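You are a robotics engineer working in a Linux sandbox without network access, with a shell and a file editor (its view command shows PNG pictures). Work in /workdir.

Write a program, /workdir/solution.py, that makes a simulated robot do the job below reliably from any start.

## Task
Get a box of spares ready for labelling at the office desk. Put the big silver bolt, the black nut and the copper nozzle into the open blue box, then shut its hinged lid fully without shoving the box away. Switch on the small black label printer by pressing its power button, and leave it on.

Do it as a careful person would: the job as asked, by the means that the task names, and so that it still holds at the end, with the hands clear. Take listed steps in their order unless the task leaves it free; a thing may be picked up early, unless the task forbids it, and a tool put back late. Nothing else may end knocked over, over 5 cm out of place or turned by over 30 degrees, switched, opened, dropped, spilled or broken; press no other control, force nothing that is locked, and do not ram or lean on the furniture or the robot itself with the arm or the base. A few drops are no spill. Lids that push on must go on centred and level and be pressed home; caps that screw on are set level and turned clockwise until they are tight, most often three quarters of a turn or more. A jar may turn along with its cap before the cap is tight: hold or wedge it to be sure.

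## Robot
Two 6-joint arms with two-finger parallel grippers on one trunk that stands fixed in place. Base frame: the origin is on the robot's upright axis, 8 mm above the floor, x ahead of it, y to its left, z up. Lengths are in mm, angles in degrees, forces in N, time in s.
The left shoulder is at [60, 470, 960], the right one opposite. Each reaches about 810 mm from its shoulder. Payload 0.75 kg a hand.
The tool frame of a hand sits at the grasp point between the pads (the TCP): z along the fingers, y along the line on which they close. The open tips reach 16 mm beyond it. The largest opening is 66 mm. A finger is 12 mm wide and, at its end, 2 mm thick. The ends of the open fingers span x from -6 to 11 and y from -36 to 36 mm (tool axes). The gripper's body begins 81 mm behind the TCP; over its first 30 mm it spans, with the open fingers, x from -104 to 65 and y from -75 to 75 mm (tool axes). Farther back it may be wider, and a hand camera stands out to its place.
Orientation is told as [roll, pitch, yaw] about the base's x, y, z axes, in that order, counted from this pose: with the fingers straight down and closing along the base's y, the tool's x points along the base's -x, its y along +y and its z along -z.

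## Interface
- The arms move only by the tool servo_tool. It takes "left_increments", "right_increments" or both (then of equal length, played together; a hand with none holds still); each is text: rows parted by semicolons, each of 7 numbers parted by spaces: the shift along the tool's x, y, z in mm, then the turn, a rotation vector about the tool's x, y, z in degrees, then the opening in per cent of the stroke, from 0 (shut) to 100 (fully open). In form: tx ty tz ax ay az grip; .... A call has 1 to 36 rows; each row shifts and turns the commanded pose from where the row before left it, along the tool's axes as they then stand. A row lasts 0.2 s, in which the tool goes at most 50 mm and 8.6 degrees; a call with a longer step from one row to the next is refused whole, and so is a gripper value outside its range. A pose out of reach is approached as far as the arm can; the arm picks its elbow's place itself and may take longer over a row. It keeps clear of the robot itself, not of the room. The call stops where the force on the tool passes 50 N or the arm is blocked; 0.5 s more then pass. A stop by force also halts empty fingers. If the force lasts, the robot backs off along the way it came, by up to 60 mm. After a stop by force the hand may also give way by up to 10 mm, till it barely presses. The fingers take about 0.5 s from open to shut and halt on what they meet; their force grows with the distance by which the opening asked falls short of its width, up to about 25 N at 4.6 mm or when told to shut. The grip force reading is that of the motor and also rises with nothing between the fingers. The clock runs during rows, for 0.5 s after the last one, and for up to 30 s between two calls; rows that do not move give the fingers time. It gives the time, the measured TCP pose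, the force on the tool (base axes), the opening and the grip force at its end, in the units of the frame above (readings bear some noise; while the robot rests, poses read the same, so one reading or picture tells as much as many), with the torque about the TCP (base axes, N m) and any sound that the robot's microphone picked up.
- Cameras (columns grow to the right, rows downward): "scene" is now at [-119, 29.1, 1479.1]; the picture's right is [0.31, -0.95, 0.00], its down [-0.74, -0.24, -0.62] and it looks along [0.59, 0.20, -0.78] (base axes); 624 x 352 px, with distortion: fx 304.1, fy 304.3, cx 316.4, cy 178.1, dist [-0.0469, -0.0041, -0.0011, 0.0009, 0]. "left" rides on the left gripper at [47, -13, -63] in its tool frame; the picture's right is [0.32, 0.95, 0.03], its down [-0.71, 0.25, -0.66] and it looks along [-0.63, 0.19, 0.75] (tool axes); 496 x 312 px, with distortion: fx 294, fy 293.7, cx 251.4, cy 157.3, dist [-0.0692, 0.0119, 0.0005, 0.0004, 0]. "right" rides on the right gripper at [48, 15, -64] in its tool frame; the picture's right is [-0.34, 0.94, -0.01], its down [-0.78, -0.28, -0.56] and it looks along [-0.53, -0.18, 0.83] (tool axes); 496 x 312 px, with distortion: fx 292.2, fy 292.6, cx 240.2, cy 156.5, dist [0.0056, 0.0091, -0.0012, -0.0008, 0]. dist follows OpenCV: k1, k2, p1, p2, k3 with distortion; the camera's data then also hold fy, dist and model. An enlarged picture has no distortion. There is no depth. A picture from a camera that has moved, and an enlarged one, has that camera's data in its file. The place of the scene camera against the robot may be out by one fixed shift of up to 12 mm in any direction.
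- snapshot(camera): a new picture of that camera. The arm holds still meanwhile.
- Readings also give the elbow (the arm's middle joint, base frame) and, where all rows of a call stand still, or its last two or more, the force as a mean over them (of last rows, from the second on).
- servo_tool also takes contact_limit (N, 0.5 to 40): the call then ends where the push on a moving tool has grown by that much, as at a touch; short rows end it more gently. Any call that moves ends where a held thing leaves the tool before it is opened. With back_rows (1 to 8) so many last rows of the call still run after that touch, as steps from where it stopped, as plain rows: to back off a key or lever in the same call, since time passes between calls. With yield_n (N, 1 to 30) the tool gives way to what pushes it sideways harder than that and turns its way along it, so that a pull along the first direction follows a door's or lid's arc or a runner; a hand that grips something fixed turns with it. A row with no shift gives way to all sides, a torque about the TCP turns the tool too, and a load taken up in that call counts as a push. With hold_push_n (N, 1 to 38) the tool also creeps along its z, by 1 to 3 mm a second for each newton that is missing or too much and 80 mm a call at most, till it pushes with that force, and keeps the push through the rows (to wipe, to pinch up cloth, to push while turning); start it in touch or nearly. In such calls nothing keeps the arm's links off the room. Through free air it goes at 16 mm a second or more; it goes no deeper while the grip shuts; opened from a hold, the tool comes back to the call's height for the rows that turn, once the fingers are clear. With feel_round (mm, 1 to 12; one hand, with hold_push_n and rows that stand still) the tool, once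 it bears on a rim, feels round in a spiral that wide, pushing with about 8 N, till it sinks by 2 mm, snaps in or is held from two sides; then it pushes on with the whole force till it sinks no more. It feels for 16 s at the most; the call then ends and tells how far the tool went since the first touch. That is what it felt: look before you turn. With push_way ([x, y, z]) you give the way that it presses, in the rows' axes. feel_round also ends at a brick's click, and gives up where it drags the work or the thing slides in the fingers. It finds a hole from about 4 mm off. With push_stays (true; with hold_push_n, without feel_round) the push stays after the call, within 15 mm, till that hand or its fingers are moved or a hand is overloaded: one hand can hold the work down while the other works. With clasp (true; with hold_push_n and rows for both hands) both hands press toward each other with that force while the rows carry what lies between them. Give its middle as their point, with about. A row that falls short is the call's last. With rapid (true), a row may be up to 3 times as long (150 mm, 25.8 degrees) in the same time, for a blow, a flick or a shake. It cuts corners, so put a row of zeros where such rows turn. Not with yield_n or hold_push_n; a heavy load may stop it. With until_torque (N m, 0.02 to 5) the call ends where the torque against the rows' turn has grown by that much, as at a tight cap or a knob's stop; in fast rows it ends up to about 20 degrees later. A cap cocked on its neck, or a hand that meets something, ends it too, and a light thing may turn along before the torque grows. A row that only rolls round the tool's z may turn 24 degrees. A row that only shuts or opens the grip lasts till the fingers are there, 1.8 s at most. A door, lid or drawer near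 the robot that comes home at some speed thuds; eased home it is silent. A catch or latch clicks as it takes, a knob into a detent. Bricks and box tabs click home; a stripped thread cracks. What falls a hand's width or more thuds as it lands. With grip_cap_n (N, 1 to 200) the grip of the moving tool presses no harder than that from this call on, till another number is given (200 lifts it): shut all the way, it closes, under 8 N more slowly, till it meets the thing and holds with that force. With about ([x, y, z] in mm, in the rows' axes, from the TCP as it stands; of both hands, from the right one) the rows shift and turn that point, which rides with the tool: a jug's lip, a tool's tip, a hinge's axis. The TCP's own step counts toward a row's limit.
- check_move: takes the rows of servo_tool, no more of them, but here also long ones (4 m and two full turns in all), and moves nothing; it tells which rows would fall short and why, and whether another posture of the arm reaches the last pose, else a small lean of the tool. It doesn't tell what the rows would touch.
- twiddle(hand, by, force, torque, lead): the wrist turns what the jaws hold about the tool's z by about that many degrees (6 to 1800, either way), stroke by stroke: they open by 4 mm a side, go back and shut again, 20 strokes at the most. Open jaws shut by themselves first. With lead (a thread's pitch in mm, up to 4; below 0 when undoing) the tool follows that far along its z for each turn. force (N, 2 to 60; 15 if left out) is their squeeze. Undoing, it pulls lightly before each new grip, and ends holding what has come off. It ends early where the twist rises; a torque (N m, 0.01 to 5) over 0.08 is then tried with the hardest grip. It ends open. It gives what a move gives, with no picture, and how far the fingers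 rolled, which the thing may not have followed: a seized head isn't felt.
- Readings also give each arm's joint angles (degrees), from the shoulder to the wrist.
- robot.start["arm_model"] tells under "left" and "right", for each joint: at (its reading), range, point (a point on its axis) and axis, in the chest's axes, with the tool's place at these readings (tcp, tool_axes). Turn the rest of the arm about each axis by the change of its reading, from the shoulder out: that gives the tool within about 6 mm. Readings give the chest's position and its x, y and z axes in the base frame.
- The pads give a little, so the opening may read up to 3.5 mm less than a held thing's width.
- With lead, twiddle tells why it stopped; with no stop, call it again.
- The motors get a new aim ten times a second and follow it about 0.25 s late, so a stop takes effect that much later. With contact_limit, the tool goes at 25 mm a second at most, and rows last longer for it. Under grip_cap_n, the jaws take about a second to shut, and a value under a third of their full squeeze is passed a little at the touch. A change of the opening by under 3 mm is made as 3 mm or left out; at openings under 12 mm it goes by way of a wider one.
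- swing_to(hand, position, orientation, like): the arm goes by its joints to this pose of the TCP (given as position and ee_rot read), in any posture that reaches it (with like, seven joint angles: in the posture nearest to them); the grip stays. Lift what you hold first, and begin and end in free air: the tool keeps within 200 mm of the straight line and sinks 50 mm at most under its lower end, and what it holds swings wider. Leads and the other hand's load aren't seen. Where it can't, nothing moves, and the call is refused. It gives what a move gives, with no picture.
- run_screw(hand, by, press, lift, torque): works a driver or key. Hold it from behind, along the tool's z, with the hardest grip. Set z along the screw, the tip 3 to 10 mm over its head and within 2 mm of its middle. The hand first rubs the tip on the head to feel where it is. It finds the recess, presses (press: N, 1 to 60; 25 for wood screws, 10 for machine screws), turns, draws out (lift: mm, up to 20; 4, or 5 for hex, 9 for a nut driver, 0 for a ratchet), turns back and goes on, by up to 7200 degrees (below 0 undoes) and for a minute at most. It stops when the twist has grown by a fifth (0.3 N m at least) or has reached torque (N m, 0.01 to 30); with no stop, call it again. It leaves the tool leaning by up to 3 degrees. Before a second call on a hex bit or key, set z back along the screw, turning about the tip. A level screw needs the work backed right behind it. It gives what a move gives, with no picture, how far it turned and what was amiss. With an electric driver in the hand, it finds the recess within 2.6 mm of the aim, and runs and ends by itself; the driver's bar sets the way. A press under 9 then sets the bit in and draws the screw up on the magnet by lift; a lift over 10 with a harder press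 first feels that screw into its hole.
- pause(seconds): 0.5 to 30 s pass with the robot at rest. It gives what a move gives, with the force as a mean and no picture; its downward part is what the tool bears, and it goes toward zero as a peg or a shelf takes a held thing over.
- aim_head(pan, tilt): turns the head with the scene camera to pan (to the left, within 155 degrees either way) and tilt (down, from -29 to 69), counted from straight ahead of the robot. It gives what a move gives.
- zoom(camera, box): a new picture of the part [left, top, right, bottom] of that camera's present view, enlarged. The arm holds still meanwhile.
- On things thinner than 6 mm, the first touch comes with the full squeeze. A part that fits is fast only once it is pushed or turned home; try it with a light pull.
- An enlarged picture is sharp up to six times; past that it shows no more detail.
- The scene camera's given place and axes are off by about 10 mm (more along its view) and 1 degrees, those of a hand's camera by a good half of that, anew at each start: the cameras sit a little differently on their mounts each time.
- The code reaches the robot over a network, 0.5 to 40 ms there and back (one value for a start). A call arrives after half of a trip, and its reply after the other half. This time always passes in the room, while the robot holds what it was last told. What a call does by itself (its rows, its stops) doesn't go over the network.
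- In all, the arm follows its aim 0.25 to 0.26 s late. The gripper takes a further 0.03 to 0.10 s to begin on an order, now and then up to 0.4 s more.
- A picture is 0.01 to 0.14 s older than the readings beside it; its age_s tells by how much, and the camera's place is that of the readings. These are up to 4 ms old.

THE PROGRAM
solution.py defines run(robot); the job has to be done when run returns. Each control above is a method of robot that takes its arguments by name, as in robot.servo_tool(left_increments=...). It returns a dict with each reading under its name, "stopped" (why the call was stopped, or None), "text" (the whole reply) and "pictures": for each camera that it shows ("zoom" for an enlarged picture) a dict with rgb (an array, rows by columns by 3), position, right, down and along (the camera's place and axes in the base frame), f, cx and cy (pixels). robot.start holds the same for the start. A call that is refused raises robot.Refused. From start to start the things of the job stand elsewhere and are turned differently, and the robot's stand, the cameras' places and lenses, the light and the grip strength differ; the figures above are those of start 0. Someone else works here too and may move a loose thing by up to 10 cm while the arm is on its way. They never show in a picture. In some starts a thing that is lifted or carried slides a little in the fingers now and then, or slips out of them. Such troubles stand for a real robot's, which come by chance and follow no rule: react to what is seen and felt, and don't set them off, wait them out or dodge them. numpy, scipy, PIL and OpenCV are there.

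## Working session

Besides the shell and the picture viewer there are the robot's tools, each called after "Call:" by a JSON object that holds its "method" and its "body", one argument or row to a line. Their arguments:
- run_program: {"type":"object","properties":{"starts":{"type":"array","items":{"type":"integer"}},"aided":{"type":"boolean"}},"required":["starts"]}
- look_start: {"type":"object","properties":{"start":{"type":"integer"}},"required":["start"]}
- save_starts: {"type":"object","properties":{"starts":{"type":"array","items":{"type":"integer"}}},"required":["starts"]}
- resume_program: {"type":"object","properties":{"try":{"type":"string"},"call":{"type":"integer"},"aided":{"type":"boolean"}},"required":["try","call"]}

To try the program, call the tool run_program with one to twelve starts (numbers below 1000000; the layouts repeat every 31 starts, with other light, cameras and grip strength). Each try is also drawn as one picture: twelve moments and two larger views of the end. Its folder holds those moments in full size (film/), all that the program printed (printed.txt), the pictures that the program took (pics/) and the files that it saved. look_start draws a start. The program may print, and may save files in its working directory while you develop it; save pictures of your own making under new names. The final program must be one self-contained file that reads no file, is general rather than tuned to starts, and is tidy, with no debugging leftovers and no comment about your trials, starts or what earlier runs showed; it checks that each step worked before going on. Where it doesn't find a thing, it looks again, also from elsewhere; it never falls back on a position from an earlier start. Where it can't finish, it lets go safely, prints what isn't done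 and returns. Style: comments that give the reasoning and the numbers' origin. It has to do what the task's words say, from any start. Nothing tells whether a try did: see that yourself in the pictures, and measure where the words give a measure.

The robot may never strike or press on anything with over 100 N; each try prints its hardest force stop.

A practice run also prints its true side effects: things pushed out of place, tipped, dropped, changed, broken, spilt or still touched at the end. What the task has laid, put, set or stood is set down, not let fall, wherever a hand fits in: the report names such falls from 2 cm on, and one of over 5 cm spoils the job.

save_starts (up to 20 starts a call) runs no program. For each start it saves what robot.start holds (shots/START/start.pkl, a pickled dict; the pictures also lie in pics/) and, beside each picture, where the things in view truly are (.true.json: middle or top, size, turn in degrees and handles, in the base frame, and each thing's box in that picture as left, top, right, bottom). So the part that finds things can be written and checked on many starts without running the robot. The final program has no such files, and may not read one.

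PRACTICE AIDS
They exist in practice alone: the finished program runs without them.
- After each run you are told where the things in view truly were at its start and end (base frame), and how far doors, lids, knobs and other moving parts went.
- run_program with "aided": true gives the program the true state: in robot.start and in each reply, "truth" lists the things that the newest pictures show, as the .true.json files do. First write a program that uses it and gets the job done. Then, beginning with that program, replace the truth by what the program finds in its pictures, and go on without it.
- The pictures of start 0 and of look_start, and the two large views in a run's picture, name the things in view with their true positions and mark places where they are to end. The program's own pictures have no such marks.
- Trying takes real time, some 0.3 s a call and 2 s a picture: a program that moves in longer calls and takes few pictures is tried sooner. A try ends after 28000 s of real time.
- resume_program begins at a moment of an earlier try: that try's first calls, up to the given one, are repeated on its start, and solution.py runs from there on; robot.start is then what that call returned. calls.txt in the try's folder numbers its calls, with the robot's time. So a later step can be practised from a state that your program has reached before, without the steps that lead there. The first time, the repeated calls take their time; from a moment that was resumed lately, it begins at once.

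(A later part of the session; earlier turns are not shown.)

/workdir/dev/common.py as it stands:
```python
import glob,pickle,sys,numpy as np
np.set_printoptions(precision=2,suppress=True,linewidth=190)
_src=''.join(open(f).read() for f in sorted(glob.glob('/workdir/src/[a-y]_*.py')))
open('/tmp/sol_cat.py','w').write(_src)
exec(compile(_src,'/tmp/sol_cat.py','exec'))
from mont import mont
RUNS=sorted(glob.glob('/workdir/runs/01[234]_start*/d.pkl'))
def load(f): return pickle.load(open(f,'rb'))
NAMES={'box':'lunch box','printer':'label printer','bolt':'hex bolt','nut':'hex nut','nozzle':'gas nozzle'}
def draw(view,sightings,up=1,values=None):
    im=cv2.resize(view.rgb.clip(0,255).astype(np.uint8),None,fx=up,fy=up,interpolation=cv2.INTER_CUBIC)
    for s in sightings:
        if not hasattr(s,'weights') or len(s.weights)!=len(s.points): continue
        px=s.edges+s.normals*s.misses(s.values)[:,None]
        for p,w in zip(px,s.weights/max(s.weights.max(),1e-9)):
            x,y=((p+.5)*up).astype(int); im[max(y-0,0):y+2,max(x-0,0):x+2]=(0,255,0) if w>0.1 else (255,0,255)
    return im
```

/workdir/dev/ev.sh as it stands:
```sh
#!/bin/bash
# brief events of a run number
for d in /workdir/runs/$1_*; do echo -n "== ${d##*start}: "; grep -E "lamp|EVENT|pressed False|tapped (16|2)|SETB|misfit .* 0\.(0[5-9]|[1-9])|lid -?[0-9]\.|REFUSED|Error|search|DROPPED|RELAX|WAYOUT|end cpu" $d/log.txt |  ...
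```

Call:
{"method": "run_program", "body": {
  "starts": [41,44,58,30,155,156,157,160,161,162,169,179],
  "aided": true
}}

```text
start 41: the program ran to its end; ended at 640 s after 490 calls; force stops 1, the hardest at 50 N; side effects: labeller was pushed out of place; picture: runs/034_start41/film.png
truly, at the start (base frame, mm): hex bolt middle [423.0, -86.0, 757.0], turned 18.0 degrees; lunch box middle [571.0, -267.0, 764.0], turned -43.0 degrees; hex nut middle [544.0, -27.0, 750.0], turned 160.0 degrees; gas nozzle middle [400.0, -195.0, 773.0], turned 144.0 degrees; lunch box lid middle [651.0, -181.0, 856.0], turned to 105.0 degrees (shut 0.0, open 105.0); label printer power button middle [454.0, -396.0, 825.0], slid to -0.0 (shut 0.0, open 2.0); label printer middle [474.0, -488.0, 807.0], turned 170.0 degrees; delivery note middle [546.0, 142.0, 742.0], its own corners [[454.0, 231.0, 742.0], [431.0, 85.0, 742.0], [638.0, 53.0, 742.0], [661.0, 199.0, 742.0]], 100% lying open
truly, at the end (base frame, mm): hex bolt middle [621.0, -266.0, 761.0], turned -27.0 degrees; lunch box middle [572.0, -266.0, 764.0], turned -42.0 degrees; hex nut middle [550.0, -223.0, 754.0], turned 125.0 degrees; gas nozzle middle [591.0, -305.0, 778.0], turned 115.0 degrees; lunch box lid middle [570.0, -268.0, 812.0], turned to -0.0 degrees (shut 0.0, open 105.0)
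truly, parts that move: lunch box lid turns from 0 (shut) to 105 (open) degrees: 105 at the start, -0 to 105 on the way, -0 at the end; label printer power button slides from 0 (shut) to 2 (open) mm: -0 at the start, -0 to 1.9 on the way, -0 at the end
Setback: the printer's lamp is dark
Setback: the right arm was stopped: stopped in row 5 (right hand): the held thing left the tool; the commanded pose is now the measured one
Setback: the printer is not where it was
Setback: the printer's front is not in sight
Setback: the printer is not where it was
Setback: the printer is not to be seen
Setback: the printer is not where it was
Not done: the printer is not switched on.

start 44: the program ran to its end; ended at 411 s after 256 calls; force stops 0; side effects: none; picture: runs/034_start44/film.png
truly, at the start (base frame, mm): hex bolt middle [411.0, 21.0, 772.0], turned 0.0 degrees; lunch box middle [612.0, 186.0, 778.0], turned 48.0 degrees; hex nut middle [301.0, 180.0, 764.0], turned 51.0 degrees; gas nozzle middle [535.0, -42.0, 786.0], turned 81.0 degrees; lunch box lid middle [525.0, 264.0, 871.0], turned to 105.0 degrees (shut 0.0, open 105.0); label printer power button middle [666.0, -179.0, 839.0], slid to -0.0 (shut 0.0, open 2.0); delivery note middle [248.0, 394.0, 756.0], its own corners [[120.0, 395.0, 756.0], [204.0, 274.0, 756.0], [376.0, 393.0, 756.0], [292.0, 515.0, 756.0]], 100% lying open
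truly, at the end (base frame, mm): hex bolt middle [641.0, 163.0, 776.0], turned 57.0 degrees; lunch box middle [612.0, 186.0, 778.0], turned 48.0 degrees; hex nut middle [567.0, 169.0, 768.0], turned 165.0 degrees; lunch box lid middle [614.0, 184.0, 826.0], turned to -0.0 degrees (shut 0.0, open 105.0); label printer power button middle [671.0, -177.0, 839.0], slid to -0.0 (shut 0.0, open 2.0)
truly, parts that move: lunch box lid turns from 0 (shut) to 105 (open) degrees: 105 at the start, -0 to 105 on the way, -0 at the end; label printer power button slides from 0 (shut) to 2 (open) mm: -0 at the start, -0 to 1.4 on the way, -0 at the end
Setback: the fingers did not get the bolt
The job is done.

start 58: the program ran to its end; ended at 256 s after 178 calls; force stops 0; side effects: none; picture: runs/034_start58/film.png
truly, at the start (base frame, mm): hex bolt middle [356.0, 146.0, 755.0], turned 11.0 degrees; lunch box middle [602.0, 148.0, 763.0], turned -85.0 degrees; hex nut middle [363.0, 292.0, 748.0], turned 157.0 degrees; gas nozzle middle [402.0, 85.0, 769.0], turned 112.0 degrees; lunch box lid middle [722.0, 158.0, 858.0], turned to 105.0 degrees (shut 0.0, open 105.0); label printer power button middle [597.0, -190.0, 823.0], slid to -0.0 (shut 0.0, open 2.0); delivery note middle [260.0, 434.0, 741.0], its own corners [[132.0, 439.0, 740.0], [212.0, 315.0, 740.0], [388.0, 429.0, 740.0], [308.0, 553.0, 740.0]], 100% lying open
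truly, at the end (base frame, mm): hex bolt middle [634.0, 209.0, 759.0], turned 76.0 degrees; lunch box middle [594.0, 173.0, 763.0], turned -93.0 degrees; hex nut middle [578.0, 171.0, 752.0], turned 47.0 degrees; gas nozzle middle [581.0, 214.0, 773.0], turned 177.0 degrees; lunch box lid middle [714.0, 167.0, 858.0], turned to 105.0 degrees (shut 0.0, open 105.0); label printer power button middle [597.0, -190.0, 823.0], slid to -0.0 (shut 0.0, open 2.0)
truly, parts that move: lunch box lid turns from 0 (shut) to 105 (open) degrees: 105 at the start, 32.8 to 105 on the way, 105 at the end; label printer power button slides from 0 (shut) to 2 (open) mm: -0 at the start, -0 to -0 on the way, -0 at the end
Setback: the bolt has been moved
Setback: the box is not where it was
Setback: there is no way to get at the box
Setback: there is no way to get at the box
Setback: there is no way to get at the box
Setback: there is no way to get at the box
Not done: the lid is not shut; the printer is not switched on.

start 30: the program ran to its end; ended at 403 s after 269 calls; force stops 0; side effects: none; picture: runs/034_start30/film.png
truly, at the start (base frame, mm): hex bolt middle [381.0, 71.0, 756.0], turned 3.0 degrees; lunch box middle [541.0, 179.0, 764.0], turned -116.0 degrees; hex nut middle [313.0, 163.0, 749.0], turned 20.0 degrees; gas nozzle middle [501.0, 3.0, 773.0], turned 4.0 degrees; lunch box lid middle [647.0, 126.0, 857.0], turned to 105.0 degrees (shut 0.0, open 105.0); delivery note middle [212.0, 388.0, 742.0], its own corners [[85.0, 377.0, 741.0], [180.0, 264.0, 741.0], [340.0, 399.0, 741.0], [245.0, 512.0, 741.0]], 100% lying open
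truly, at the end (base frame, mm): hex bolt middle [554.0, 169.0, 760.0], turned 30.0 degrees; lunch box middle [540.0, 178.0, 764.0], turned -116.0 degrees; gas nozzle middle [586.0, 233.0, 777.0], turned 50.0 degrees; lunch box lid middle [538.0, 179.0, 812.0], turned to -0.0 degrees (shut 0.0, open 105.0); label printer power button middle [645.0, -207.0, 824.0], slid to -0.0 (shut 0.0, open 2.0)
truly, parts that move: lunch box lid turns from 0 (shut) to 105 (open) degrees: 105 at the start, -0 to 105 on the way, -0 at the end; label printer power button slides from 0 (shut) to 2 (open) mm: -0 at the start, -0 to 0.9 on the way, -0 at the end
Setback: the bolt has been moved
Setback: the fingers did not get the bolt
The job is done.

start 155: the program ran to its end; ended at 325 s after 230 calls; force stops 0; side effects: none; picture: runs/034_start155/film.png
truly, at the start (base frame, mm): hex bolt middle [362.0, 55.0, 757.0], turned 60.0 degrees; lunch box middle [585.0, 162.0, 764.0], turned -29.0 degrees; hex nut middle [322.0, 218.0, 749.0], turned -108.0 degrees; gas nozzle middle [541.0, 6.0, 770.0], turned -118.0 degrees; lunch box lid middle [641.0, 264.0, 856.0], turned to 105.0 degrees (shut 0.0, open 105.0); label printer power button middle [584.0, -62.0, 825.0], slid to -0.0 (shut 0.0, open 2.0); delivery note middle [190.0, 395.0, 743.0], its own corners [[62.0, 393.0, 742.0], [148.0, 273.0, 742.0], [318.0, 396.0, 742.0], [232.0, 516.0, 742.0]], 100% lying open
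truly, at the end (base frame, mm): hex bolt middle [555.0, 200.0, 761.0], turned 117.0 degrees; lunch box middle [583.0, 164.0, 764.0], turned -29.0 degrees; gas nozzle middle [603.0, 115.0, 774.0], turned -153.0 degrees; lunch box lid middle [582.0, 161.0, 812.0], turned to -0.0 degrees (shut 0.0, open 105.0); label printer power button middle [596.0, -61.0, 825.0], slid to -0.0 (shut 0.0, open 2.0)
truly, parts that move: lunch box lid turns from 0 (shut) to 105 (open) degrees: 105 at the start, 0 to 105 on the way, -0 at the end; label printer power button slides from 0 (shut) to 2 (open) mm: -0 at the start, -0 to 1.4 on the way, -0 at the end
The job is done.

start 156: the program ran to its end; ended at 338 s after 241 calls; force stops 0; side effects: none; picture: runs/034_start156/film.png
truly, at the start (base frame, mm): hex bolt middle [372.0, 42.0, 759.0], turned -127.0 degrees; lunch box middle [490.0, 217.0, 763.0], turned 137.0 degrees; hex nut middle [351.0, 296.0, 750.0], turned 171.0 degrees; gas nozzle middle [470.0, 83.0, 770.0], turned -111.0 degrees; lunch box lid middle [416.0, 137.0, 849.0], turned to 105.0 degrees (shut 0.0, open 105.0); label printer power button middle [624.0, -161.0, 825.0], slid to -0.0 (shut 0.0, open 2.0); label printer middle [669.0, -78.0, 807.0], turned -51.0 degrees; delivery note middle [132.0, 390.0, 743.0], its own corners [[4.0, 375.0, 742.0], [103.0, 265.0, 742.0], [259.0, 405.0, 742.0], [161.0, 515.0, 742.0]], 100% lying open
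truly, at the end (base frame, mm): hex bolt middle [481.0, 203.0, 762.0], turned -32.0 degrees; lunch box middle [491.0, 216.0, 763.0], turned 137.0 degrees; hex nut middle [482.0, 263.0, 754.0], turned 106.0 degrees; lunch box lid middle [493.0, 218.0, 807.0], turned to -0.0 degrees (shut 0.0, open 105.0); label printer power button middle [630.0, -158.0, 825.0], slid to -0.0 (shut 0.0, open 2.0)
truly, parts that move: lunch box lid turns from 0 (shut) to 105 (open) degrees: 105 at the start, -0 to 105 on the way, -0 at the end; label printer power button slides from 0 (shut) to 2 (open) mm: -0 at the start, -0 to 1.8 on the way, -0 at the end
Setback: the nut has been moved
The job is done.

start 157: the program ran to its end; ended at 259 s after 199 calls; force stops 0; side effects: none; picture: runs/034_start157/film.png
truly, at the start (base frame, mm): hex bolt middle [275.0, 171.0, 768.0], turned 78.0 degrees; lunch box middle [503.0, 226.0, 774.0], turned -73.0 degrees; hex nut middle [263.0, 279.0, 760.0], turned 172.0 degrees; gas nozzle middle [438.0, 31.0, 783.0], turned 82.0 degrees; lunch box lid middle [608.0, 257.0, 860.0], turned to 105.0 degrees (shut 0.0, open 105.0); label printer power button middle [547.0, 6.0, 836.0], slid to -0.0 (shut 0.0, open 2.0); label printer middle [640.0, -3.0, 818.0], turned -117.0 degrees
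truly, at the end (base frame, mm): hex bolt middle [521.0, 231.0, 772.0], turned 90.0 degrees; lunch box middle [505.0, 225.0, 774.0], turned -73.0 degrees; hex nut middle [465.0, 254.0, 764.0], turned -166.0 degrees; gas nozzle middle [509.0, 158.0, 787.0], turned 76.0 degrees; lunch box lid middle [503.0, 225.0, 818.0], turned to -0.0 degrees (shut 0.0, open 105.0); label printer power button middle [547.0, 6.0, 836.0], slid to -0.0 (shut 0.0, open 2.0)
truly, parts that move: lunch box lid turns from 0 (shut) to 105 (open) degrees: 105 at the start, -0 to 105 on the way, -0 at the end; label printer power button slides from 0 (shut) to 2 (open) mm: -0 at the start, -0 to 1.4 on the way, -0 at the end
The job is done.

start 160: the program ran to its end; ended at 352 s after 234 calls; force stops 0; side effects: none; picture: runs/034_start160/film.png
truly, at the start (base frame, mm): hex bolt middle [470.0, -16.0, 771.0], turned 133.0 degrees; lunch box middle [462.0, 229.0, 777.0], turned 122.0 degrees; hex nut middle [424.0, 62.0, 764.0], turned 81.0 degrees; gas nozzle middle [517.0, 80.0, 788.0], turned -38.0 degrees; lunch box lid middle [372.0, 172.0, 861.0], turned to 105.0 degrees (shut 0.0, open 105.0); label printer power button middle [667.0, -161.0, 839.0], slid to -0.0 (shut 0.0, open 2.0); delivery note middle [212.0, 371.0, 757.0], its own corners [[84.0, 355.0, 756.0], [184.0, 246.0, 756.0], [339.0, 387.0, 756.0], [240.0, 496.0, 756.0]], 100% lying open; stack of paper middle [476.0, 578.0, 768.0], turned -130.0 degrees
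truly, at the end (base frame, mm): lunch box middle [462.0, 229.0, 777.0], turned 122.0 degrees; gas nozzle middle [443.0, 292.0, 771.0], turned 98.0 degrees; lunch box lid middle [464.0, 231.0, 820.0], turned to -0.0 degrees (shut 0.0, open 105.0); label printer power button middle [667.0, -161.0, 839.0], slid to -0.0 (shut 0.0, open 2.0)
truly, parts that move: lunch box lid turns from 0 (shut) to 105 (open) degrees: 105 at the start, -0 to 105 on the way, -0 at the end; label printer power button slides from 0 (shut) to 2 (open) mm: -0 at the start, -0 to 1.2 on the way, -0 at the end
The job is done.

start 161: the program ran to its end; ended at 305 s after 227 calls; force stops 0; side effects: none; picture: runs/034_start161/film.png
truly, at the start (base frame, mm): hex bolt middle [362.0, 172.0, 769.0], turned -167.0 degrees; lunch box middle [453.0, 313.0, 775.0], turned -30.0 degrees; hex nut middle [290.0, 359.0, 760.0], turned 103.0 degrees; gas nozzle middle [492.0, 16.0, 783.0], turned 35.0 degrees; lunch box lid middle [512.0, 416.0, 869.0], turned to 105.0 degrees (shut 0.0, open 105.0); delivery note middle [168.0, 428.0, 753.0], its own corners [[40.0, 417.0, 752.0], [135.0, 304.0, 752.0], [296.0, 439.0, 752.0], [201.0, 552.0, 752.0]], 100% lying open
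truly, at the end (base frame, mm): hex bolt middle [474.0, 340.0, 773.0], turned 150.0 degrees; lunch box middle [454.0, 312.0, 775.0], turned -30.0 degrees; gas nozzle middle [482.0, 274.0, 787.0], turned 119.0 degrees; lunch box lid middle [453.0, 309.0, 824.0], turned to -0.0 degrees (shut 0.0, open 105.0); label printer power button middle [528.0, -85.0, 835.0], slid to -0.0 (shut 0.0, open 2.0)
truly, parts that move: lunch box lid turns from 0 (shut) to 105 (open) degrees: 105 at the start, 0 to 105 on the way, -0 at the end; label printer power button slides from 0 (shut) to 2 (open) mm: -0 at the start, -0 to -0 on the way, -0 at the end
The job is done.

start 162: the program ran to its end; ended at 324 s after 228 calls; force stops 0; side effects: none; picture: runs/034_start162/film.png
truly, at the start (base frame, mm): hex bolt middle [287.0, 162.0, 764.0], turned -120.0 degrees; lunch box middle [511.0, 257.0, 770.0], turned 37.0 degrees; hex nut middle [268.0, 239.0, 758.0], turned 89.0 degrees; gas nozzle middle [498.0, 10.0, 779.0], turned 52.0 degrees; lunch box lid middle [450.0, 340.0, 851.0], turned to 105.0 degrees (shut 0.0, open 105.0); label printer power button middle [615.0, -130.0, 833.0], slid to -0.0 (shut 0.0, open 2.0); delivery note middle [206.0, 418.0, 751.0], its own corners [[78.0, 405.0, 750.0], [175.0, 294.0, 750.0], [333.0, 431.0, 750.0], [236.0, 543.0, 750.0]], 100% lying open; stack of paper middle [399.0, 635.0, 762.0], turned -131.0 degrees
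truly, at the end (base frame, mm): lunch box middle [512.0, 257.0, 770.0], turned 37.0 degrees; lunch box lid middle [513.0, 255.0, 812.0], turned to -0.0 degrees (shut 0.0, open 105.0); label printer power button middle [617.0, -129.0, 833.0], slid to -0.0 (shut 0.0, open 2.0)
truly, parts that move: lunch box lid turns from 0 (shut) to 105 (open) degrees: 105 at the start, -0 to 105 on the way, -0 at the end; label printer power button slides from 0 (shut) to 2 (open) mm: -0 at the start, -0 to 1 on the way, -0 at the end
The job is done.

start 169: the program ran to its end; ended at 1433 s after 665 calls; force stops 0; side effects: spare nozzle on the floor; picture: runs/034_start169/film.png
truly, at the start (base frame, mm): hex bolt middle [374.0, 71.0, 764.0], turned 99.0 degrees; lunch box middle [570.0, 199.0, 769.0], turned 37.0 degrees; hex nut middle [275.0, 232.0, 757.0], turned 53.0 degrees; gas nozzle middle [480.0, -37.0, 777.0], turned 151.0 degrees; lunch box lid middle [507.0, 284.0, 853.0], turned to 105.0 degrees (shut 0.0, open 105.0); delivery note middle [184.0, 408.0, 750.0], its own corners [[56.0, 394.0, 749.0], [154.0, 283.0, 749.0], [311.0, 422.0, 749.0], [214.0, 533.0, 749.0]], 100% lying open
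truly, at the end (base frame, mm): hex bolt middle [539.0, 178.0, 768.0], turned 164.0 degrees; lunch box middle [570.0, 199.0, 769.0], turned 37.0 degrees; hex nut middle [629.0, 227.0, 761.0], turned -32.0 degrees; gas nozzle middle [80.0, -544.0, 10.0], turned 143.0 degrees; lunch box lid middle [507.0, 284.0, 853.0], turned to 105.0 degrees (shut 0.0, open 105.0)
truly, parts that move: lunch box lid turns from 0 (shut) to 105 (open) degrees: 105 at the start, 105 to 105 on the way, 105 at the end; label printer power button slides from 0 (shut) to 2 (open) mm: -0 at the start, -0 to -0 on the way, -0 at the end
Setback: the nozzle has slipped out
Setback: the nozzle is not to be seen
Setback: the nozzle is not to be seen
Setback: the nozzle is not to be seen
Setback: the nozzle is not to be seen
Setback: the nozzle is not to be seen
Setback: the nozzle is not to be seen
Setback: the nozzle is not to be seen
Not done: the nozzle is not in the box; the lid is not shut; the printer is not switched on.

start 179: the program ran to its end; ended at 475 s after 301 calls; force stops 0; side effects: none; picture: runs/034_start179/film.png
truly, at the start (base frame, mm): hex bolt middle [509.0, -119.0, 764.0], turned -132.0 degrees; lunch box middle [591.0, 53.0, 770.0], turned -63.0 degrees; hex nut middle [304.0, 124.0, 756.0], turned 177.0 degrees; gas nozzle middle [580.0, -201.0, 780.0], turned -122.0 degrees; lunch box lid middle [694.0, 105.0, 861.0], turned to 105.0 degrees (shut 0.0, open 105.0); label printer power button middle [711.0, -237.0, 831.0], slid to -0.0 (shut 0.0, open 2.0); delivery note middle [308.0, 289.0, 749.0], its own corners [[180.0, 288.0, 748.0], [266.0, 168.0, 748.0], [436.0, 291.0, 748.0], [350.0, 411.0, 748.0]], 100% lying open
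truly, at the end (base frame, mm): hex bolt middle [580.0, 45.0, 769.0], turned -76.0 degrees; lunch box middle [592.0, 53.0, 770.0], turned -63.0 degrees; hex nut middle [625.0, 66.0, 761.0], turned 109.0 degrees; lunch box lid middle [589.0, 51.0, 817.0], turned to -0.0 degrees (shut 0.0, open 105.0); label printer power button middle [711.0, -237.0, 831.0], slid to -0.0 (shut 0.0, open 2.0)
truly, parts that move: lunch box lid turns from 0 (shut) to 105 (open) degrees: 105 at the start, -0 to 105 on the way, -0 at the end; label printer power button slides from 0 (shut) to 2 (open) mm: -0 at the start, -0 to 1.7 on the way, -0 at the end
Setback: the bolt has been moved
Setback: the bolt is not in the box yet
The job is done.
```

```bash
cd /workdir; bash dev/ev.sh 034 | cut -c1-900; for s in 161 41; do echo == $s; sed -n '/switch_on/,$p' runs/034_start$s/log.txt | cut -c1-170 | grep -v -E "inspect|[-+] (box|bolt|nut|nozzle)|first" | head -60; done
```

```text
== 155: 154 lid 3.4/3.4;166 click;172 lid 0.4/0.4;184 lid -0.3/0.2;189 lid -1.7/0.1;192 lid 1.2/0.7;201 lamp False 0.00;219 click;226 lamp True 0.32;230 end cpu 35.595886998 MB 190;
== 156: 77 ! last_look the nut has been moved;125 WAYOUT [-15. -10. 3.];168 lid 2.9/2.9;186 click;192 lid -0.3/-0.3;199 lid -1.7/-0.7;202 lid -0.1/-0.3;215 lamp False -0.00;231 click;238 lamp True 0.27;241 end cpu 43.289861846 MB 204;
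== 157: 146 lid 3.3/3.3;166 click;172 lid 0.7/0.7;176 lamp False -0.02;190 click;196 lamp True 0.47;199 end cpu 24.742298726 MB 218;
== 160: 158 lid 3.2/3.2;172 click;180 lid -0.1/-0.1;208 lamp False 0.00;223 click;230 lamp True 0.38;234 end cpu 46.650037911 MB 189;
== 161: 158 lid 3.4/3.4;172 click;177 lid 0.8/0.8;183 lid 5.4/0.9;187 lid 1.1/1.0;199 lamp False 0.00;215 click;222 lamp True 0.37;227 end cpu 38.29353921 MB 194;
== 162: 145 lid 3.8/3.8;167 click;175 lid 0.0/0.0;183 lid -0.5/-0.2;206 lamp False 0.01;219 click;225 lamp True 0.36;228 end cpu 39.381312463 MB 190;
== 169: 111 stopped in row 7 (left hand): the held thing left the tool; the commanded pose is now the measured one thud, thud, t;111 ! follow the nozzle has slipped out;112 search nozzle MB 196;113 EVENT swing_to None thud, thud, thud, thud;207 ! search the nozzle is not to be seen;208 search nozzle MB 196;281 ! search the nozzle is not to be seen;282 search nozzle MB 199;355 ! search the nozzle is not to be seen;356 search nozzle MB 201;432 ! search the nozzle is not to be seen;433 search nozzle MB 206;512 ! search the nozzle is not to be seen;513 search nozzle MB 212;591 ! search the nozzle is not to be seen;592 search nozzle MB 214;663 ! search the nozzle is not to be seen;665 end cpu 327.41805928 MB 219;
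== 179: 46 ! last_look the bolt has been moved;47 search bolt MB 186;87 ! pack the bolt is not in the box yet;228 lid 2.5/2.5;251 click;256 lid 0.3/0.3;272 lamp False -0.01;290 click;298 lamp True 0.33;301 end cpu 58.282592273 MB 245;
== 30: 35 ! inspect the bolt has been moved;53 ! pick the fingers did not get the bolt;54 search bolt MB 186;199 misfit right 0.076;205 lid 2.9/2.9;214 lid 2.8/2.8;224 click;232 lid 0.6/0.6;241 lamp False -0.00;259 click;266 lamp True 0.33;269 end cpu 44.650802978 MB 190;
== 41: 160 lid 2.5/2.5;177 click;185 lid 0.3/0.3;189 lamp False 0.01;203 stopped in row 1 (right hand): the force on the tool passed its limit at 50 N (the readings are from after the stop);209 lamp False 0.00;209 ! switch_on the printer's lamp is dark;212 lamp False -0.00;233 click;236 stopped in row 5 (right hand): the held thing left the tool; the commanded pose is now the measured one None;236 ! inspect the right arm was stopped: stopped in row 5 (right hand): the held thing left the tool; the commanded pose;248 ! inspect the printer is not where it was;249 search printer MB 269;315 ! lamp_is_lit the printer's front is not in sight;324 ! inspect the printer is not where it was;326 search printer MB 269;401 ! search the printer is not to be seen;403 search printer MB 269;488 ! inspect the printer is not where it was;490 end cpu 146.61279512 MB 269;
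== 44: 52 ! pick the fingers did not get the bolt;53 search bolt MB 185;182 lid 1.2/1.2;194 click;200 lid 0.3/0.3;212 lid 1.6/0.7;227 lamp False 0.00;246 click;253 lamp True 0.29;256 end cpu 66.077185036 MB 189;
== 58: 42 ! last_look the bolt has been moved;166 ! inspect the box is not where it was;168 ! swing_lid there is no way to get at the box;170 ! swing_lid there is no way to get at the box;172 ! swing_lid there is no way to get at the box;174 ! swing_lid there is no way to get at the box;178 end cpu 53.65740966 MB 255;
== 161
177   228 switch_on MB 189
177   228     button ('left', 16, np.float64(20.0), 53)
177   228     button ('right', 11, np.float64(0.0), 53)
177   228 park left   MB 189
183   247     ? printer R v1.00 m0.86 w0.73 d0.40 c0.86 g0.84 z1.2 [616.3 -61.2 265.4] |
183   247     + printer  R v1.00 m0.86 w0.73 d0.40 c0.86 g0.84 z1.2 [614 -59 751 265]  s1.000 tied err [-4.2 -1.9 -1.2]
187   256     ? printer R v1.00 m0.92 w0.88 d0.92 c0.84 g0.82 z1.0 [613.8 -58.3 265.5] |
187   256     + printer  R v1.00 m0.92 w0.88 d0.92 c0.84 g0.82 z1.0 [614 -60 751 265]  s1.000 tied err [-3.5 -2.6 -1.4]
190   260     ? printer R v1.00 m0.88 w0.82 d0.99 c0.80 g0.64 z0.4 [613.8 -60.1 265.6] |
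190   260     + printer  R v1.00 m0.88 w0.82 d0.99 c0.80 g0.64 z0.4 [614 -60 751 266]  s1.000 tied err [-3.5 -2.5 -1.1]
196   265     + printer  R v1.00 m0.88 w0.83 d0.99 c0.81 g0.64 z0.5 [614 -60 751 266]  s1.000 tied err [-3.6 -2.5 -1. ]
199   271     + printer  R v0.89 m0.89 w0.82 d0.98 c0.63 g0.64 z1.0 [614 -59 751 265]  s1.000 tied err [-4.  -2.4 -0.7]
199   271     lamp False 0.004354693
199   271     button ('right', 8, np.float64(0.0), 53)
204   275 last_look  printer MB 194
204   275     + printer  S v0.47 m0.94 w0.86 d0.40 c0.21 g0.21 z1.1 [615 -59 751 265]  s1.001 tied err [-3.3 -2.  -0.9]
205   276       at [ 1.   0.1 15.8] F [-12.7 -15.2   2.6]
206   278       at [0.9 1.9 4.9] F [3.5 4.5 5.8]
207   278       at [-1.1  2.1  2.8] F [ 8.7 10.6 -7.8]
208   279       at [-1.1  0.3  5.7] F [ 7.8  8.8 -6.9]
209   280       at [0.4 0.2 7.3] F [13.  17.7 -5.5]
209   280     reach True [521.1 -84.5 874.1] off [0.4 0.2 2.3] F [13.  17.7 -5.5]
210   280       at [0.4 0.3 0.7] F [2.4 4.1 7.8]
211   281       at [ 2.   1.  -0.3] F [ 1.9  4.5 12.4]
212   282       at [ 3.3  1.5 -0.4] F [-3.3 -0.9 15.7]
213   283       at [ 4.7  2.4 -0.3] F [-4.2 -0.4 20.4]
214   283       at [ 6.4  3.  -2.2] F [ 0.7  2.2 18.4]
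215   284    EVENT servo_tool None click
215   284       at [ 6.6  3.4 -3.2] F [ 1.3  3.8 18.9]
216   286       at [-18.1   0.9  24.8] F [13.3 15.7 -5.5]
222   291     + printer  R v0.89 m0.89 w0.82 d0.98 c0.63 g0.63 z0.7 [615 -59 751 265]  s1.001 tied err [-3.5 -2.  -0.8]
222   291     lamp True 0.37732536
222   291 park right   MB 194
227   305 end cpu 38.29353921 MB 194
== 41
185   242 switch_on MB 269
185   242     button None
185   242     button ('right', 15, np.float64(-20.0), 57)
189   249     + printer  R v0.70 m0.91 w0.85 d0.97 c0.45 g0.67 z0.7 [ 471 -489  744  530]  s0.998 tied err [-2.9 -1.3  1.8]
189   249     lamp False 0.0165704
189   249     button ('right', 13, np.float64(-30.0), 53)
196   255 last_look  printer MB 269
196   255     - printer S v0.21 m0.95 w0.64 d0.40 c0.29 g1.00 z0.2
197   256       at [ 0.   2.  16.6] F [12.1  9.1 -7.8]
198   257       at [0.2 0.2 5.7] F [0.8 2.1 6.1]
198   257     reach True [ 445.8 -393.8  866. ] off [0.2 0.2 0.7] F [0.8 2.1 6.1]
199   258       at [ 1.1 -0.1  0.6] F [-0.3  4.5 10.5]
200   258       at [ 2.5 -0.1 -1. ] F [-18.2  -5.6  21.1]
201   260       at [ 4.2  0.4 -1.5] F [-19.8  -6.   30.1]
202   260       at [ 5.8  1.2 -2.4] F [-27.4  -8.7  40.5]
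203   261    EVENT servo_tool stopped in row 1 (right hand): the force on the tool passed its limit at 50 N (the readings are from after the stop); the commanded pose is 
203   261       at [ 6.4 -0.  -2.5] F [-1.6  2.8  2.9]
204   262       at [ 6.  23.4 31.2] F [-0.4 -2.7 -9.5]
209   267     + printer  R v0.71 m0.92 w0.87 d0.97 c0.49 g0.72 z0.7 [ 472 -490  743  529]  s0.997 tied err [-3.1 -2.7  1.1]
209   267     lamp False 0.0044888277
209   267   SETBACK in switch_on the printer's lamp is dark
209   267 switch_on MB 269
209   267     button None
209   267     button ('right', 13, np.float64(-30.0), 53)
212   269     + printer  R v0.70 m0.93 w0.88 d0.97 c0.48 g0.72 z0.4 [ 472 -490  743  529]  s0.997 tied err [-2.8 -2.8  0.9]
212   269     lamp False -0.0031839125
212   269     button ('right', 13, np.float64(-30.0), 53)
219   275 last_look  printer MB 269
219   275     - printer S v0.20 m0.95 w0.58 d0.40 c0.31 g1.00 z0.2
220   276       at [ 1.4  2.7 18.1] F [12.2  9.9 -6.7]
221   278       at [1.1 0.5 6.4] F [0.4 1.1 4.2]
222   278       at [ 0.3 -0.1  4.4] F [-0.9  0.3  5.1]
222   278     reach True [ 448.9 -393.8  865.1] off [ 0.3 -0.1 -0.6] F [-0.9  0.3  5.1]
223   279       at [0.2 0.4 0.5] F [-1.1  2.4 10.3]
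224   280       at [ 0.8  0.8 -0.8] F [-8.4  1.  20.3]
225   281       at [ 2.6  0.6 -1.2] F [-12.6   2.6  29.4]
226   282       at [ 3.7  1.  -2. ] F [-25.5  -4.5  40.3]
227   282       at [ 6.1  0.9 -2.9] F [-25.8  -9.4  39.6]
228   283       at [ 5.9 -0.4 -4.5] F [-24.5 -10.8  37.5]
229   284       at [ 5.8 -0.1 -5.1] F [-22.2 -10.4  37. ]
230   285       at [ 5.6 -1.4 -6.4] F [-20.6 -10.5  37.5]
231   286       at [ 5.8 -1.8 -7.6] F [-21.4 -10.2  37.1]
231   286    TRUTH label printer power button [459.0, -395.0, 825.0] -> [459.0, -396.0, 825.0] yaw None tilt None 0.6
232   287       at [ 5.5 -3.  -8.3] F [-20.8 -10.4  37.5]
232   287    TRUTH label printer power button [459.0, -396.0, 825.0] -> [459.0, -396.0, 825.0] yaw None tilt None 1.9
233   288    EVENT servo_tool None click
233   288       at [ 5.5 -2.3 -8.8] F [-19.5  -9.7  38.9]
233   288    TRUTH label printer power button [459.0, -396.0, 825.0] -> [458.0, -368.0, 859.0] yaw None tilt None 1.1
233   288    TRUTH label printer [476.0, -487.0, 807.0] -> [478.0, -452.0, 821.0] yaw 170.0 tilt 13 
234   289       at [ 4.7 20.4 26.3] F [ 12.8   7.6 -10. ]
235   290    TRUTH label printer power button [458.0, -367.0, 859.0] -> [460.0, -332.0, 834.0] yaw None tilt None -0.0
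235   290    TRUTH label printer [478.0, -452.0, 821.0] -> [478.0, -423.0, 811.0] yaw 169.0 tilt 4 
236   292    EVENT servo_tool stopped in row 5 (right hand): the held thing left the tool; the commanded pose is now the measured one None
236   292 switch_on MB 269
236   292     button None
236   292     button ('right', 13, np.float64(-30.0), 53)
242   297     - printer R v0.67 m0.24 w0.17 d0.21 c0.20 g0.29 z0.5
242   297     ? printer R v0.75 m0.64 w0.59 d0.73 c0.53 g0.67 z1.2 [ 475.  -427.7  168.3] |
248   302     - printer R v0.58 m0.30 w0.22 d0.32 c0.36 g0.72 z0.4
248   302     ? printer R v0.80 m0.67 w0.61 d0.72 c0.64 g0.84 z1.5 [ 477.  -429.4  527.8] |
```

```bash
cd /workdir; sed -n '/pack nozzle/,$p' runs/034_start169/log.txt | cut -c1-190 | grep -v -E "[-+] (box|bolt|nut|printer)|first" | head -32; cat dev/st.py; python dev/st.py 169 103 113 left
```

```text
 95   141 pack nozzle MB 186
 95   141     plan left c8+19 tilt 30/30 up [551. 146.   3. 135.   0.]
 95   141 inspect left nozzle  MB 196
100   154     + nozzle up L v1.00 m0.90 w0.83 d0.83 c0.80 g1.00 z0.9 [495 -29 750 199]  s0.934 tied err [15.3  7.9  0.7]
100   154     plan left c7+19 tilt 30/30 up [552. 146.   3. 145.   0.]
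100   154 pick nozzle MB 196
104   164 last_look  nozzle MB 196
104   164     + nozzle up L v0.88 m0.96 w0.88 d0.91 c0.79 g1.00 z0.4 [495 -29 750 197]  s0.934 tied err [15.5  7.8  0.9]
109   169     reach True [494.3 -27.7 794.7] off [ 0.4 -0.4  1.9] F [ 1.4 -1.8  4.6]
110   170     grip left 20.2
111   173    EVENT servo_tool stopped in row 7 (left hand): the held thing left the tool; the commanded pose is now the measured one thud, thud, thud, thud
111   173   SETBACK in follow the nozzle has slipped out
111   173 pack nozzle MB 196
111   173    TRUTH gas nozzle [283.0, -274.0, 77.0] -> [252.0, -316.0, 112.0] yaw 141.0 tilt 101 
112   173     ? nozzle S v0.25 m0.52 w0.04 d0.40 c-0.06 g0.00 z0.2 [ 537.5 -242.4  331.8] | S v1.00 m0.20 w0.06 d0.00 c-0.50 g0.00 z0.1 [ 428.5 -174.1  156.4] |
112   173 search nozzle   MB 196
112   173 park left   MB 196
112   173    TRUTH gas nozzle [252.0, -316.0, 112.0] -> [80.0, -544.0, 10.0] yaw 143.0 tilt 90 
113   175    EVENT swing_to None thud, thud, thud, thud
115   187 park right   MB 196
118   189     ? nozzle S v0.35 m0.75 w0.02 d0.40 c-0.08 g1.00 z0.1 [584.5 124.7  37.4] | S v0.37 m0.53 w0.01 d0.40 c-0.10 g0.90 z0.7 [641.1 168.5 218.5] |
119   189     ? nozzle S v1.00 m0.21 w0.09 d0.00 c-0.50 g0.00 z0.1 [ 428.4 -174.1  189.5] | S v1.00 m0.20 w0.18 d0.40 c-0.50 g0.00 z0.1 [ 477.8 -229.6  320.3] |
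120   189     ? nozzle S v0.64 m0.37 w0.00 d0.40 c-0.30 g0.54 z0.6 [815.9 252.4 144.9] | S v0.65 m0.36 w0.00 d0.40 c-0.37 g0.36 z0.3 [690.  341.  324.9] |
121   189     ? nozzle S v1.00 m0.25 w0.20 d0.40 c-0.50 g0.40 z1.1 [626.  389.4 339.9] | S v0.00 m0.00 w0.00 d0.40 c-0.04 g0.00 z0.0 [674.2 -32.8 168. ] |
122   189     ? nozzle S v1.00 m0.22 w0.10 d0.13 c-0.50 g0.27 z0.3 [ 672.4 -276.4  191.9] | S v0.00 m0.00 w0.00 d0.40 c-0.03 g0.00 z0.0 [674.2 -32.5 184. ] |
123   189     ? nozzle S v0.33 m0.71 w0.01 d0.40 c-0.07 g1.00 z0.0 [582.3 122.6 397.1] | S v0.36 m0.55 w0.01 d0.40 c-0.07 g1.00 z0.5 [623.5 153.5 576.6] |
123   189 park left   MB 196
125   199 park right   MB 196
128   200     ? nozzle S v0.23 m0.98 w0.04 d0.40 c-0.11 g1.00 z0.1 [457.4 510.3 679.3] | S v1.00 m0.24 w0.16 d0.28 c-0.50 g0.36 z0.9 [238.3 368.2 153.1] |
129   200     ? nozzle S v1.00 m0.36 w0.22 d0.40 c-0.50 g0.00 z0.2 [ 531.2 -284.3  321.2] | S v1.00 m0.22 w0.08 d0.00 c-0.50 g0.00 z0.2 [ 429.4 -175.   162.7] |
130   200     ? nozzle S v0.64 m0.38 w0.00 d0.40 c-0.30 g0.54 z0.5 [815.8 252.4 144.6] | S v0.87 m0.33 w0.21 d0.40 c-0.49 g0.48 z0.1 [623.6 387.  327.6] |
131   200     ? nozzle S v0.36 m0.63 w0.01 d0.40 c-0.09 g0.90 z0.3 [616.4 149.  398. ] | S v0.38 m0.52 w0.01 d0.40 c-0.09 g0.91 z0.4 [644.  170.6 579. ] |
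from common import *
def state(run):
    d=sorted(glob.glob(f'/workdir/runs/*{run}' if '_' in run else f'/workdir/runs/*_start{run}'))[-1]; D=load(d+'/state.pkl'); D['dir']=d; return D
def calls(D,a,b,hand):
    for i in range(a,b+1):
        n,k,r=D['calls'][i-1]
        if r and n!='zoom':
            rows=np.array([[float(x) for x in row.split()] for row in k.get(hand+'_increments','0 0 0 0 0 0 0').split(';')])
            print(i,n[:5],r['time_s'],len(rows),rows[:,:6].sum(0).round(),'q',np.delete(r[hand+'_joint angles'],2),'p',r[hand+'_position'],'F',r[hand+'_contact_force'],'w',r[hand+'_grip_width'],r.get('heard',''))
def rebuild(D):
    w=World()
    for k,v in D['world'].items(): setattr(w,k,np.float64(v))
    P=dict(zip([int(l.split()[0]) for l in open(D['dir']+'/calls.txt') if 'zoom' in l],sorted(glob.glob(D['dir']+'/pics/*_zoom.png'),key=lambda p:int(p.split('/')[-1].split('_')[0]))))
    def view(no):
        d=[v for v in D['views'] if v['no']==no][0]
        v=View(d['camera'],{**D['calls'][no-1][2]['pictures']['zoom'],'rgb':cv2.imread(P[no])[...,::-1]},d['readings'])
        v.unknowns,v.screens,v.T=d['unknowns'],d['screens'],d['T']; v.unhidden=np.unpackbits(d['unhidden'])[:v.unhidden.size].reshape(v.unhidden.shape); return v
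    return w,view
if __name__=='__main__': calls(state(sys.argv[1]),int(sys.argv[2]),int(sys.argv[3]),sys.argv[4])
103 servo 163.9 14 [ -1.   5.  29. -16. -14.  54.] q [48.1 46.9 63.2  4.8 42.7 -1.6] p [474.6, -8.8, 841.3] F [2.6, -2.3, 5.7] w 40.7 
105 servo 165.8 6 [-0.  1. 39.  0. -1. -0.] q [48.2 53.7 57.8  5.  41.3 -1.6] p [482.9, -20.7, 802.2] F [-15.5, 16.7, 4.4] w 40.7 
106 servo 167.1 4 [ 1.  2. 12. -0. -0. -0.] q [48.2 55.8 56.2  5.  40.5 -1.6] p [486.0, -23.9, 790.0] F [-14.3, 16.0, 5.3] w 40.7 
107 servo 167.8 1 [ 2.  1. -1. -0.  1. -0.] q [48.2 55.9 56.1  4.8 40.9 -1.6] p [485.6, -23.0, 789.4] F [-13.4, 16.3, 2.8] w 40.7 
108 servo 168.7 1 [-24.  -2. -26.   0.  -4.  -0.] q [48.2 55.6 56.   5.  40.5 -1.5] p [487.4, -25.0, 794.0] F [4.9, -6.4, -9.1] w 40.7 
109 servo 169.4 1 [29.  3. 25. -0.  4. -0.] q [48.1 55.6 56.1  5.  40.7 -1.6] p [486.9, -24.0, 792.8] F [1.4, -1.8, 4.6] w 40.7 
110 servo 170.5 2 [0. 0. 0. 0. 0. 0.] q [48.  55.7 56.2  5.4 40.7 -1.9] p [486.7, -23.4, 792.0] F [-2.4, 2.3, 4.6] w 20.2 
111 servo 173.1 7 [-26.  -4. -77.  -0.  -3.   0.] q [47.9 46.6 63.5  5.3 42.5 -2. ] p [475.2, -7.8, 842.6] F [6.3, -5.8, 0.3] w 0.0 thud, thud, thud, thud
113 swing 175.3 1 [0. 0. 0. 0. 0. 0.] q [47.9 46.7 63.4  5.3 42.7 -2. ] p [474.8, -7.7, 842.6] F [3.5, -3.3, -0.7] w 0.0 thud, thud, thud, thud
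```

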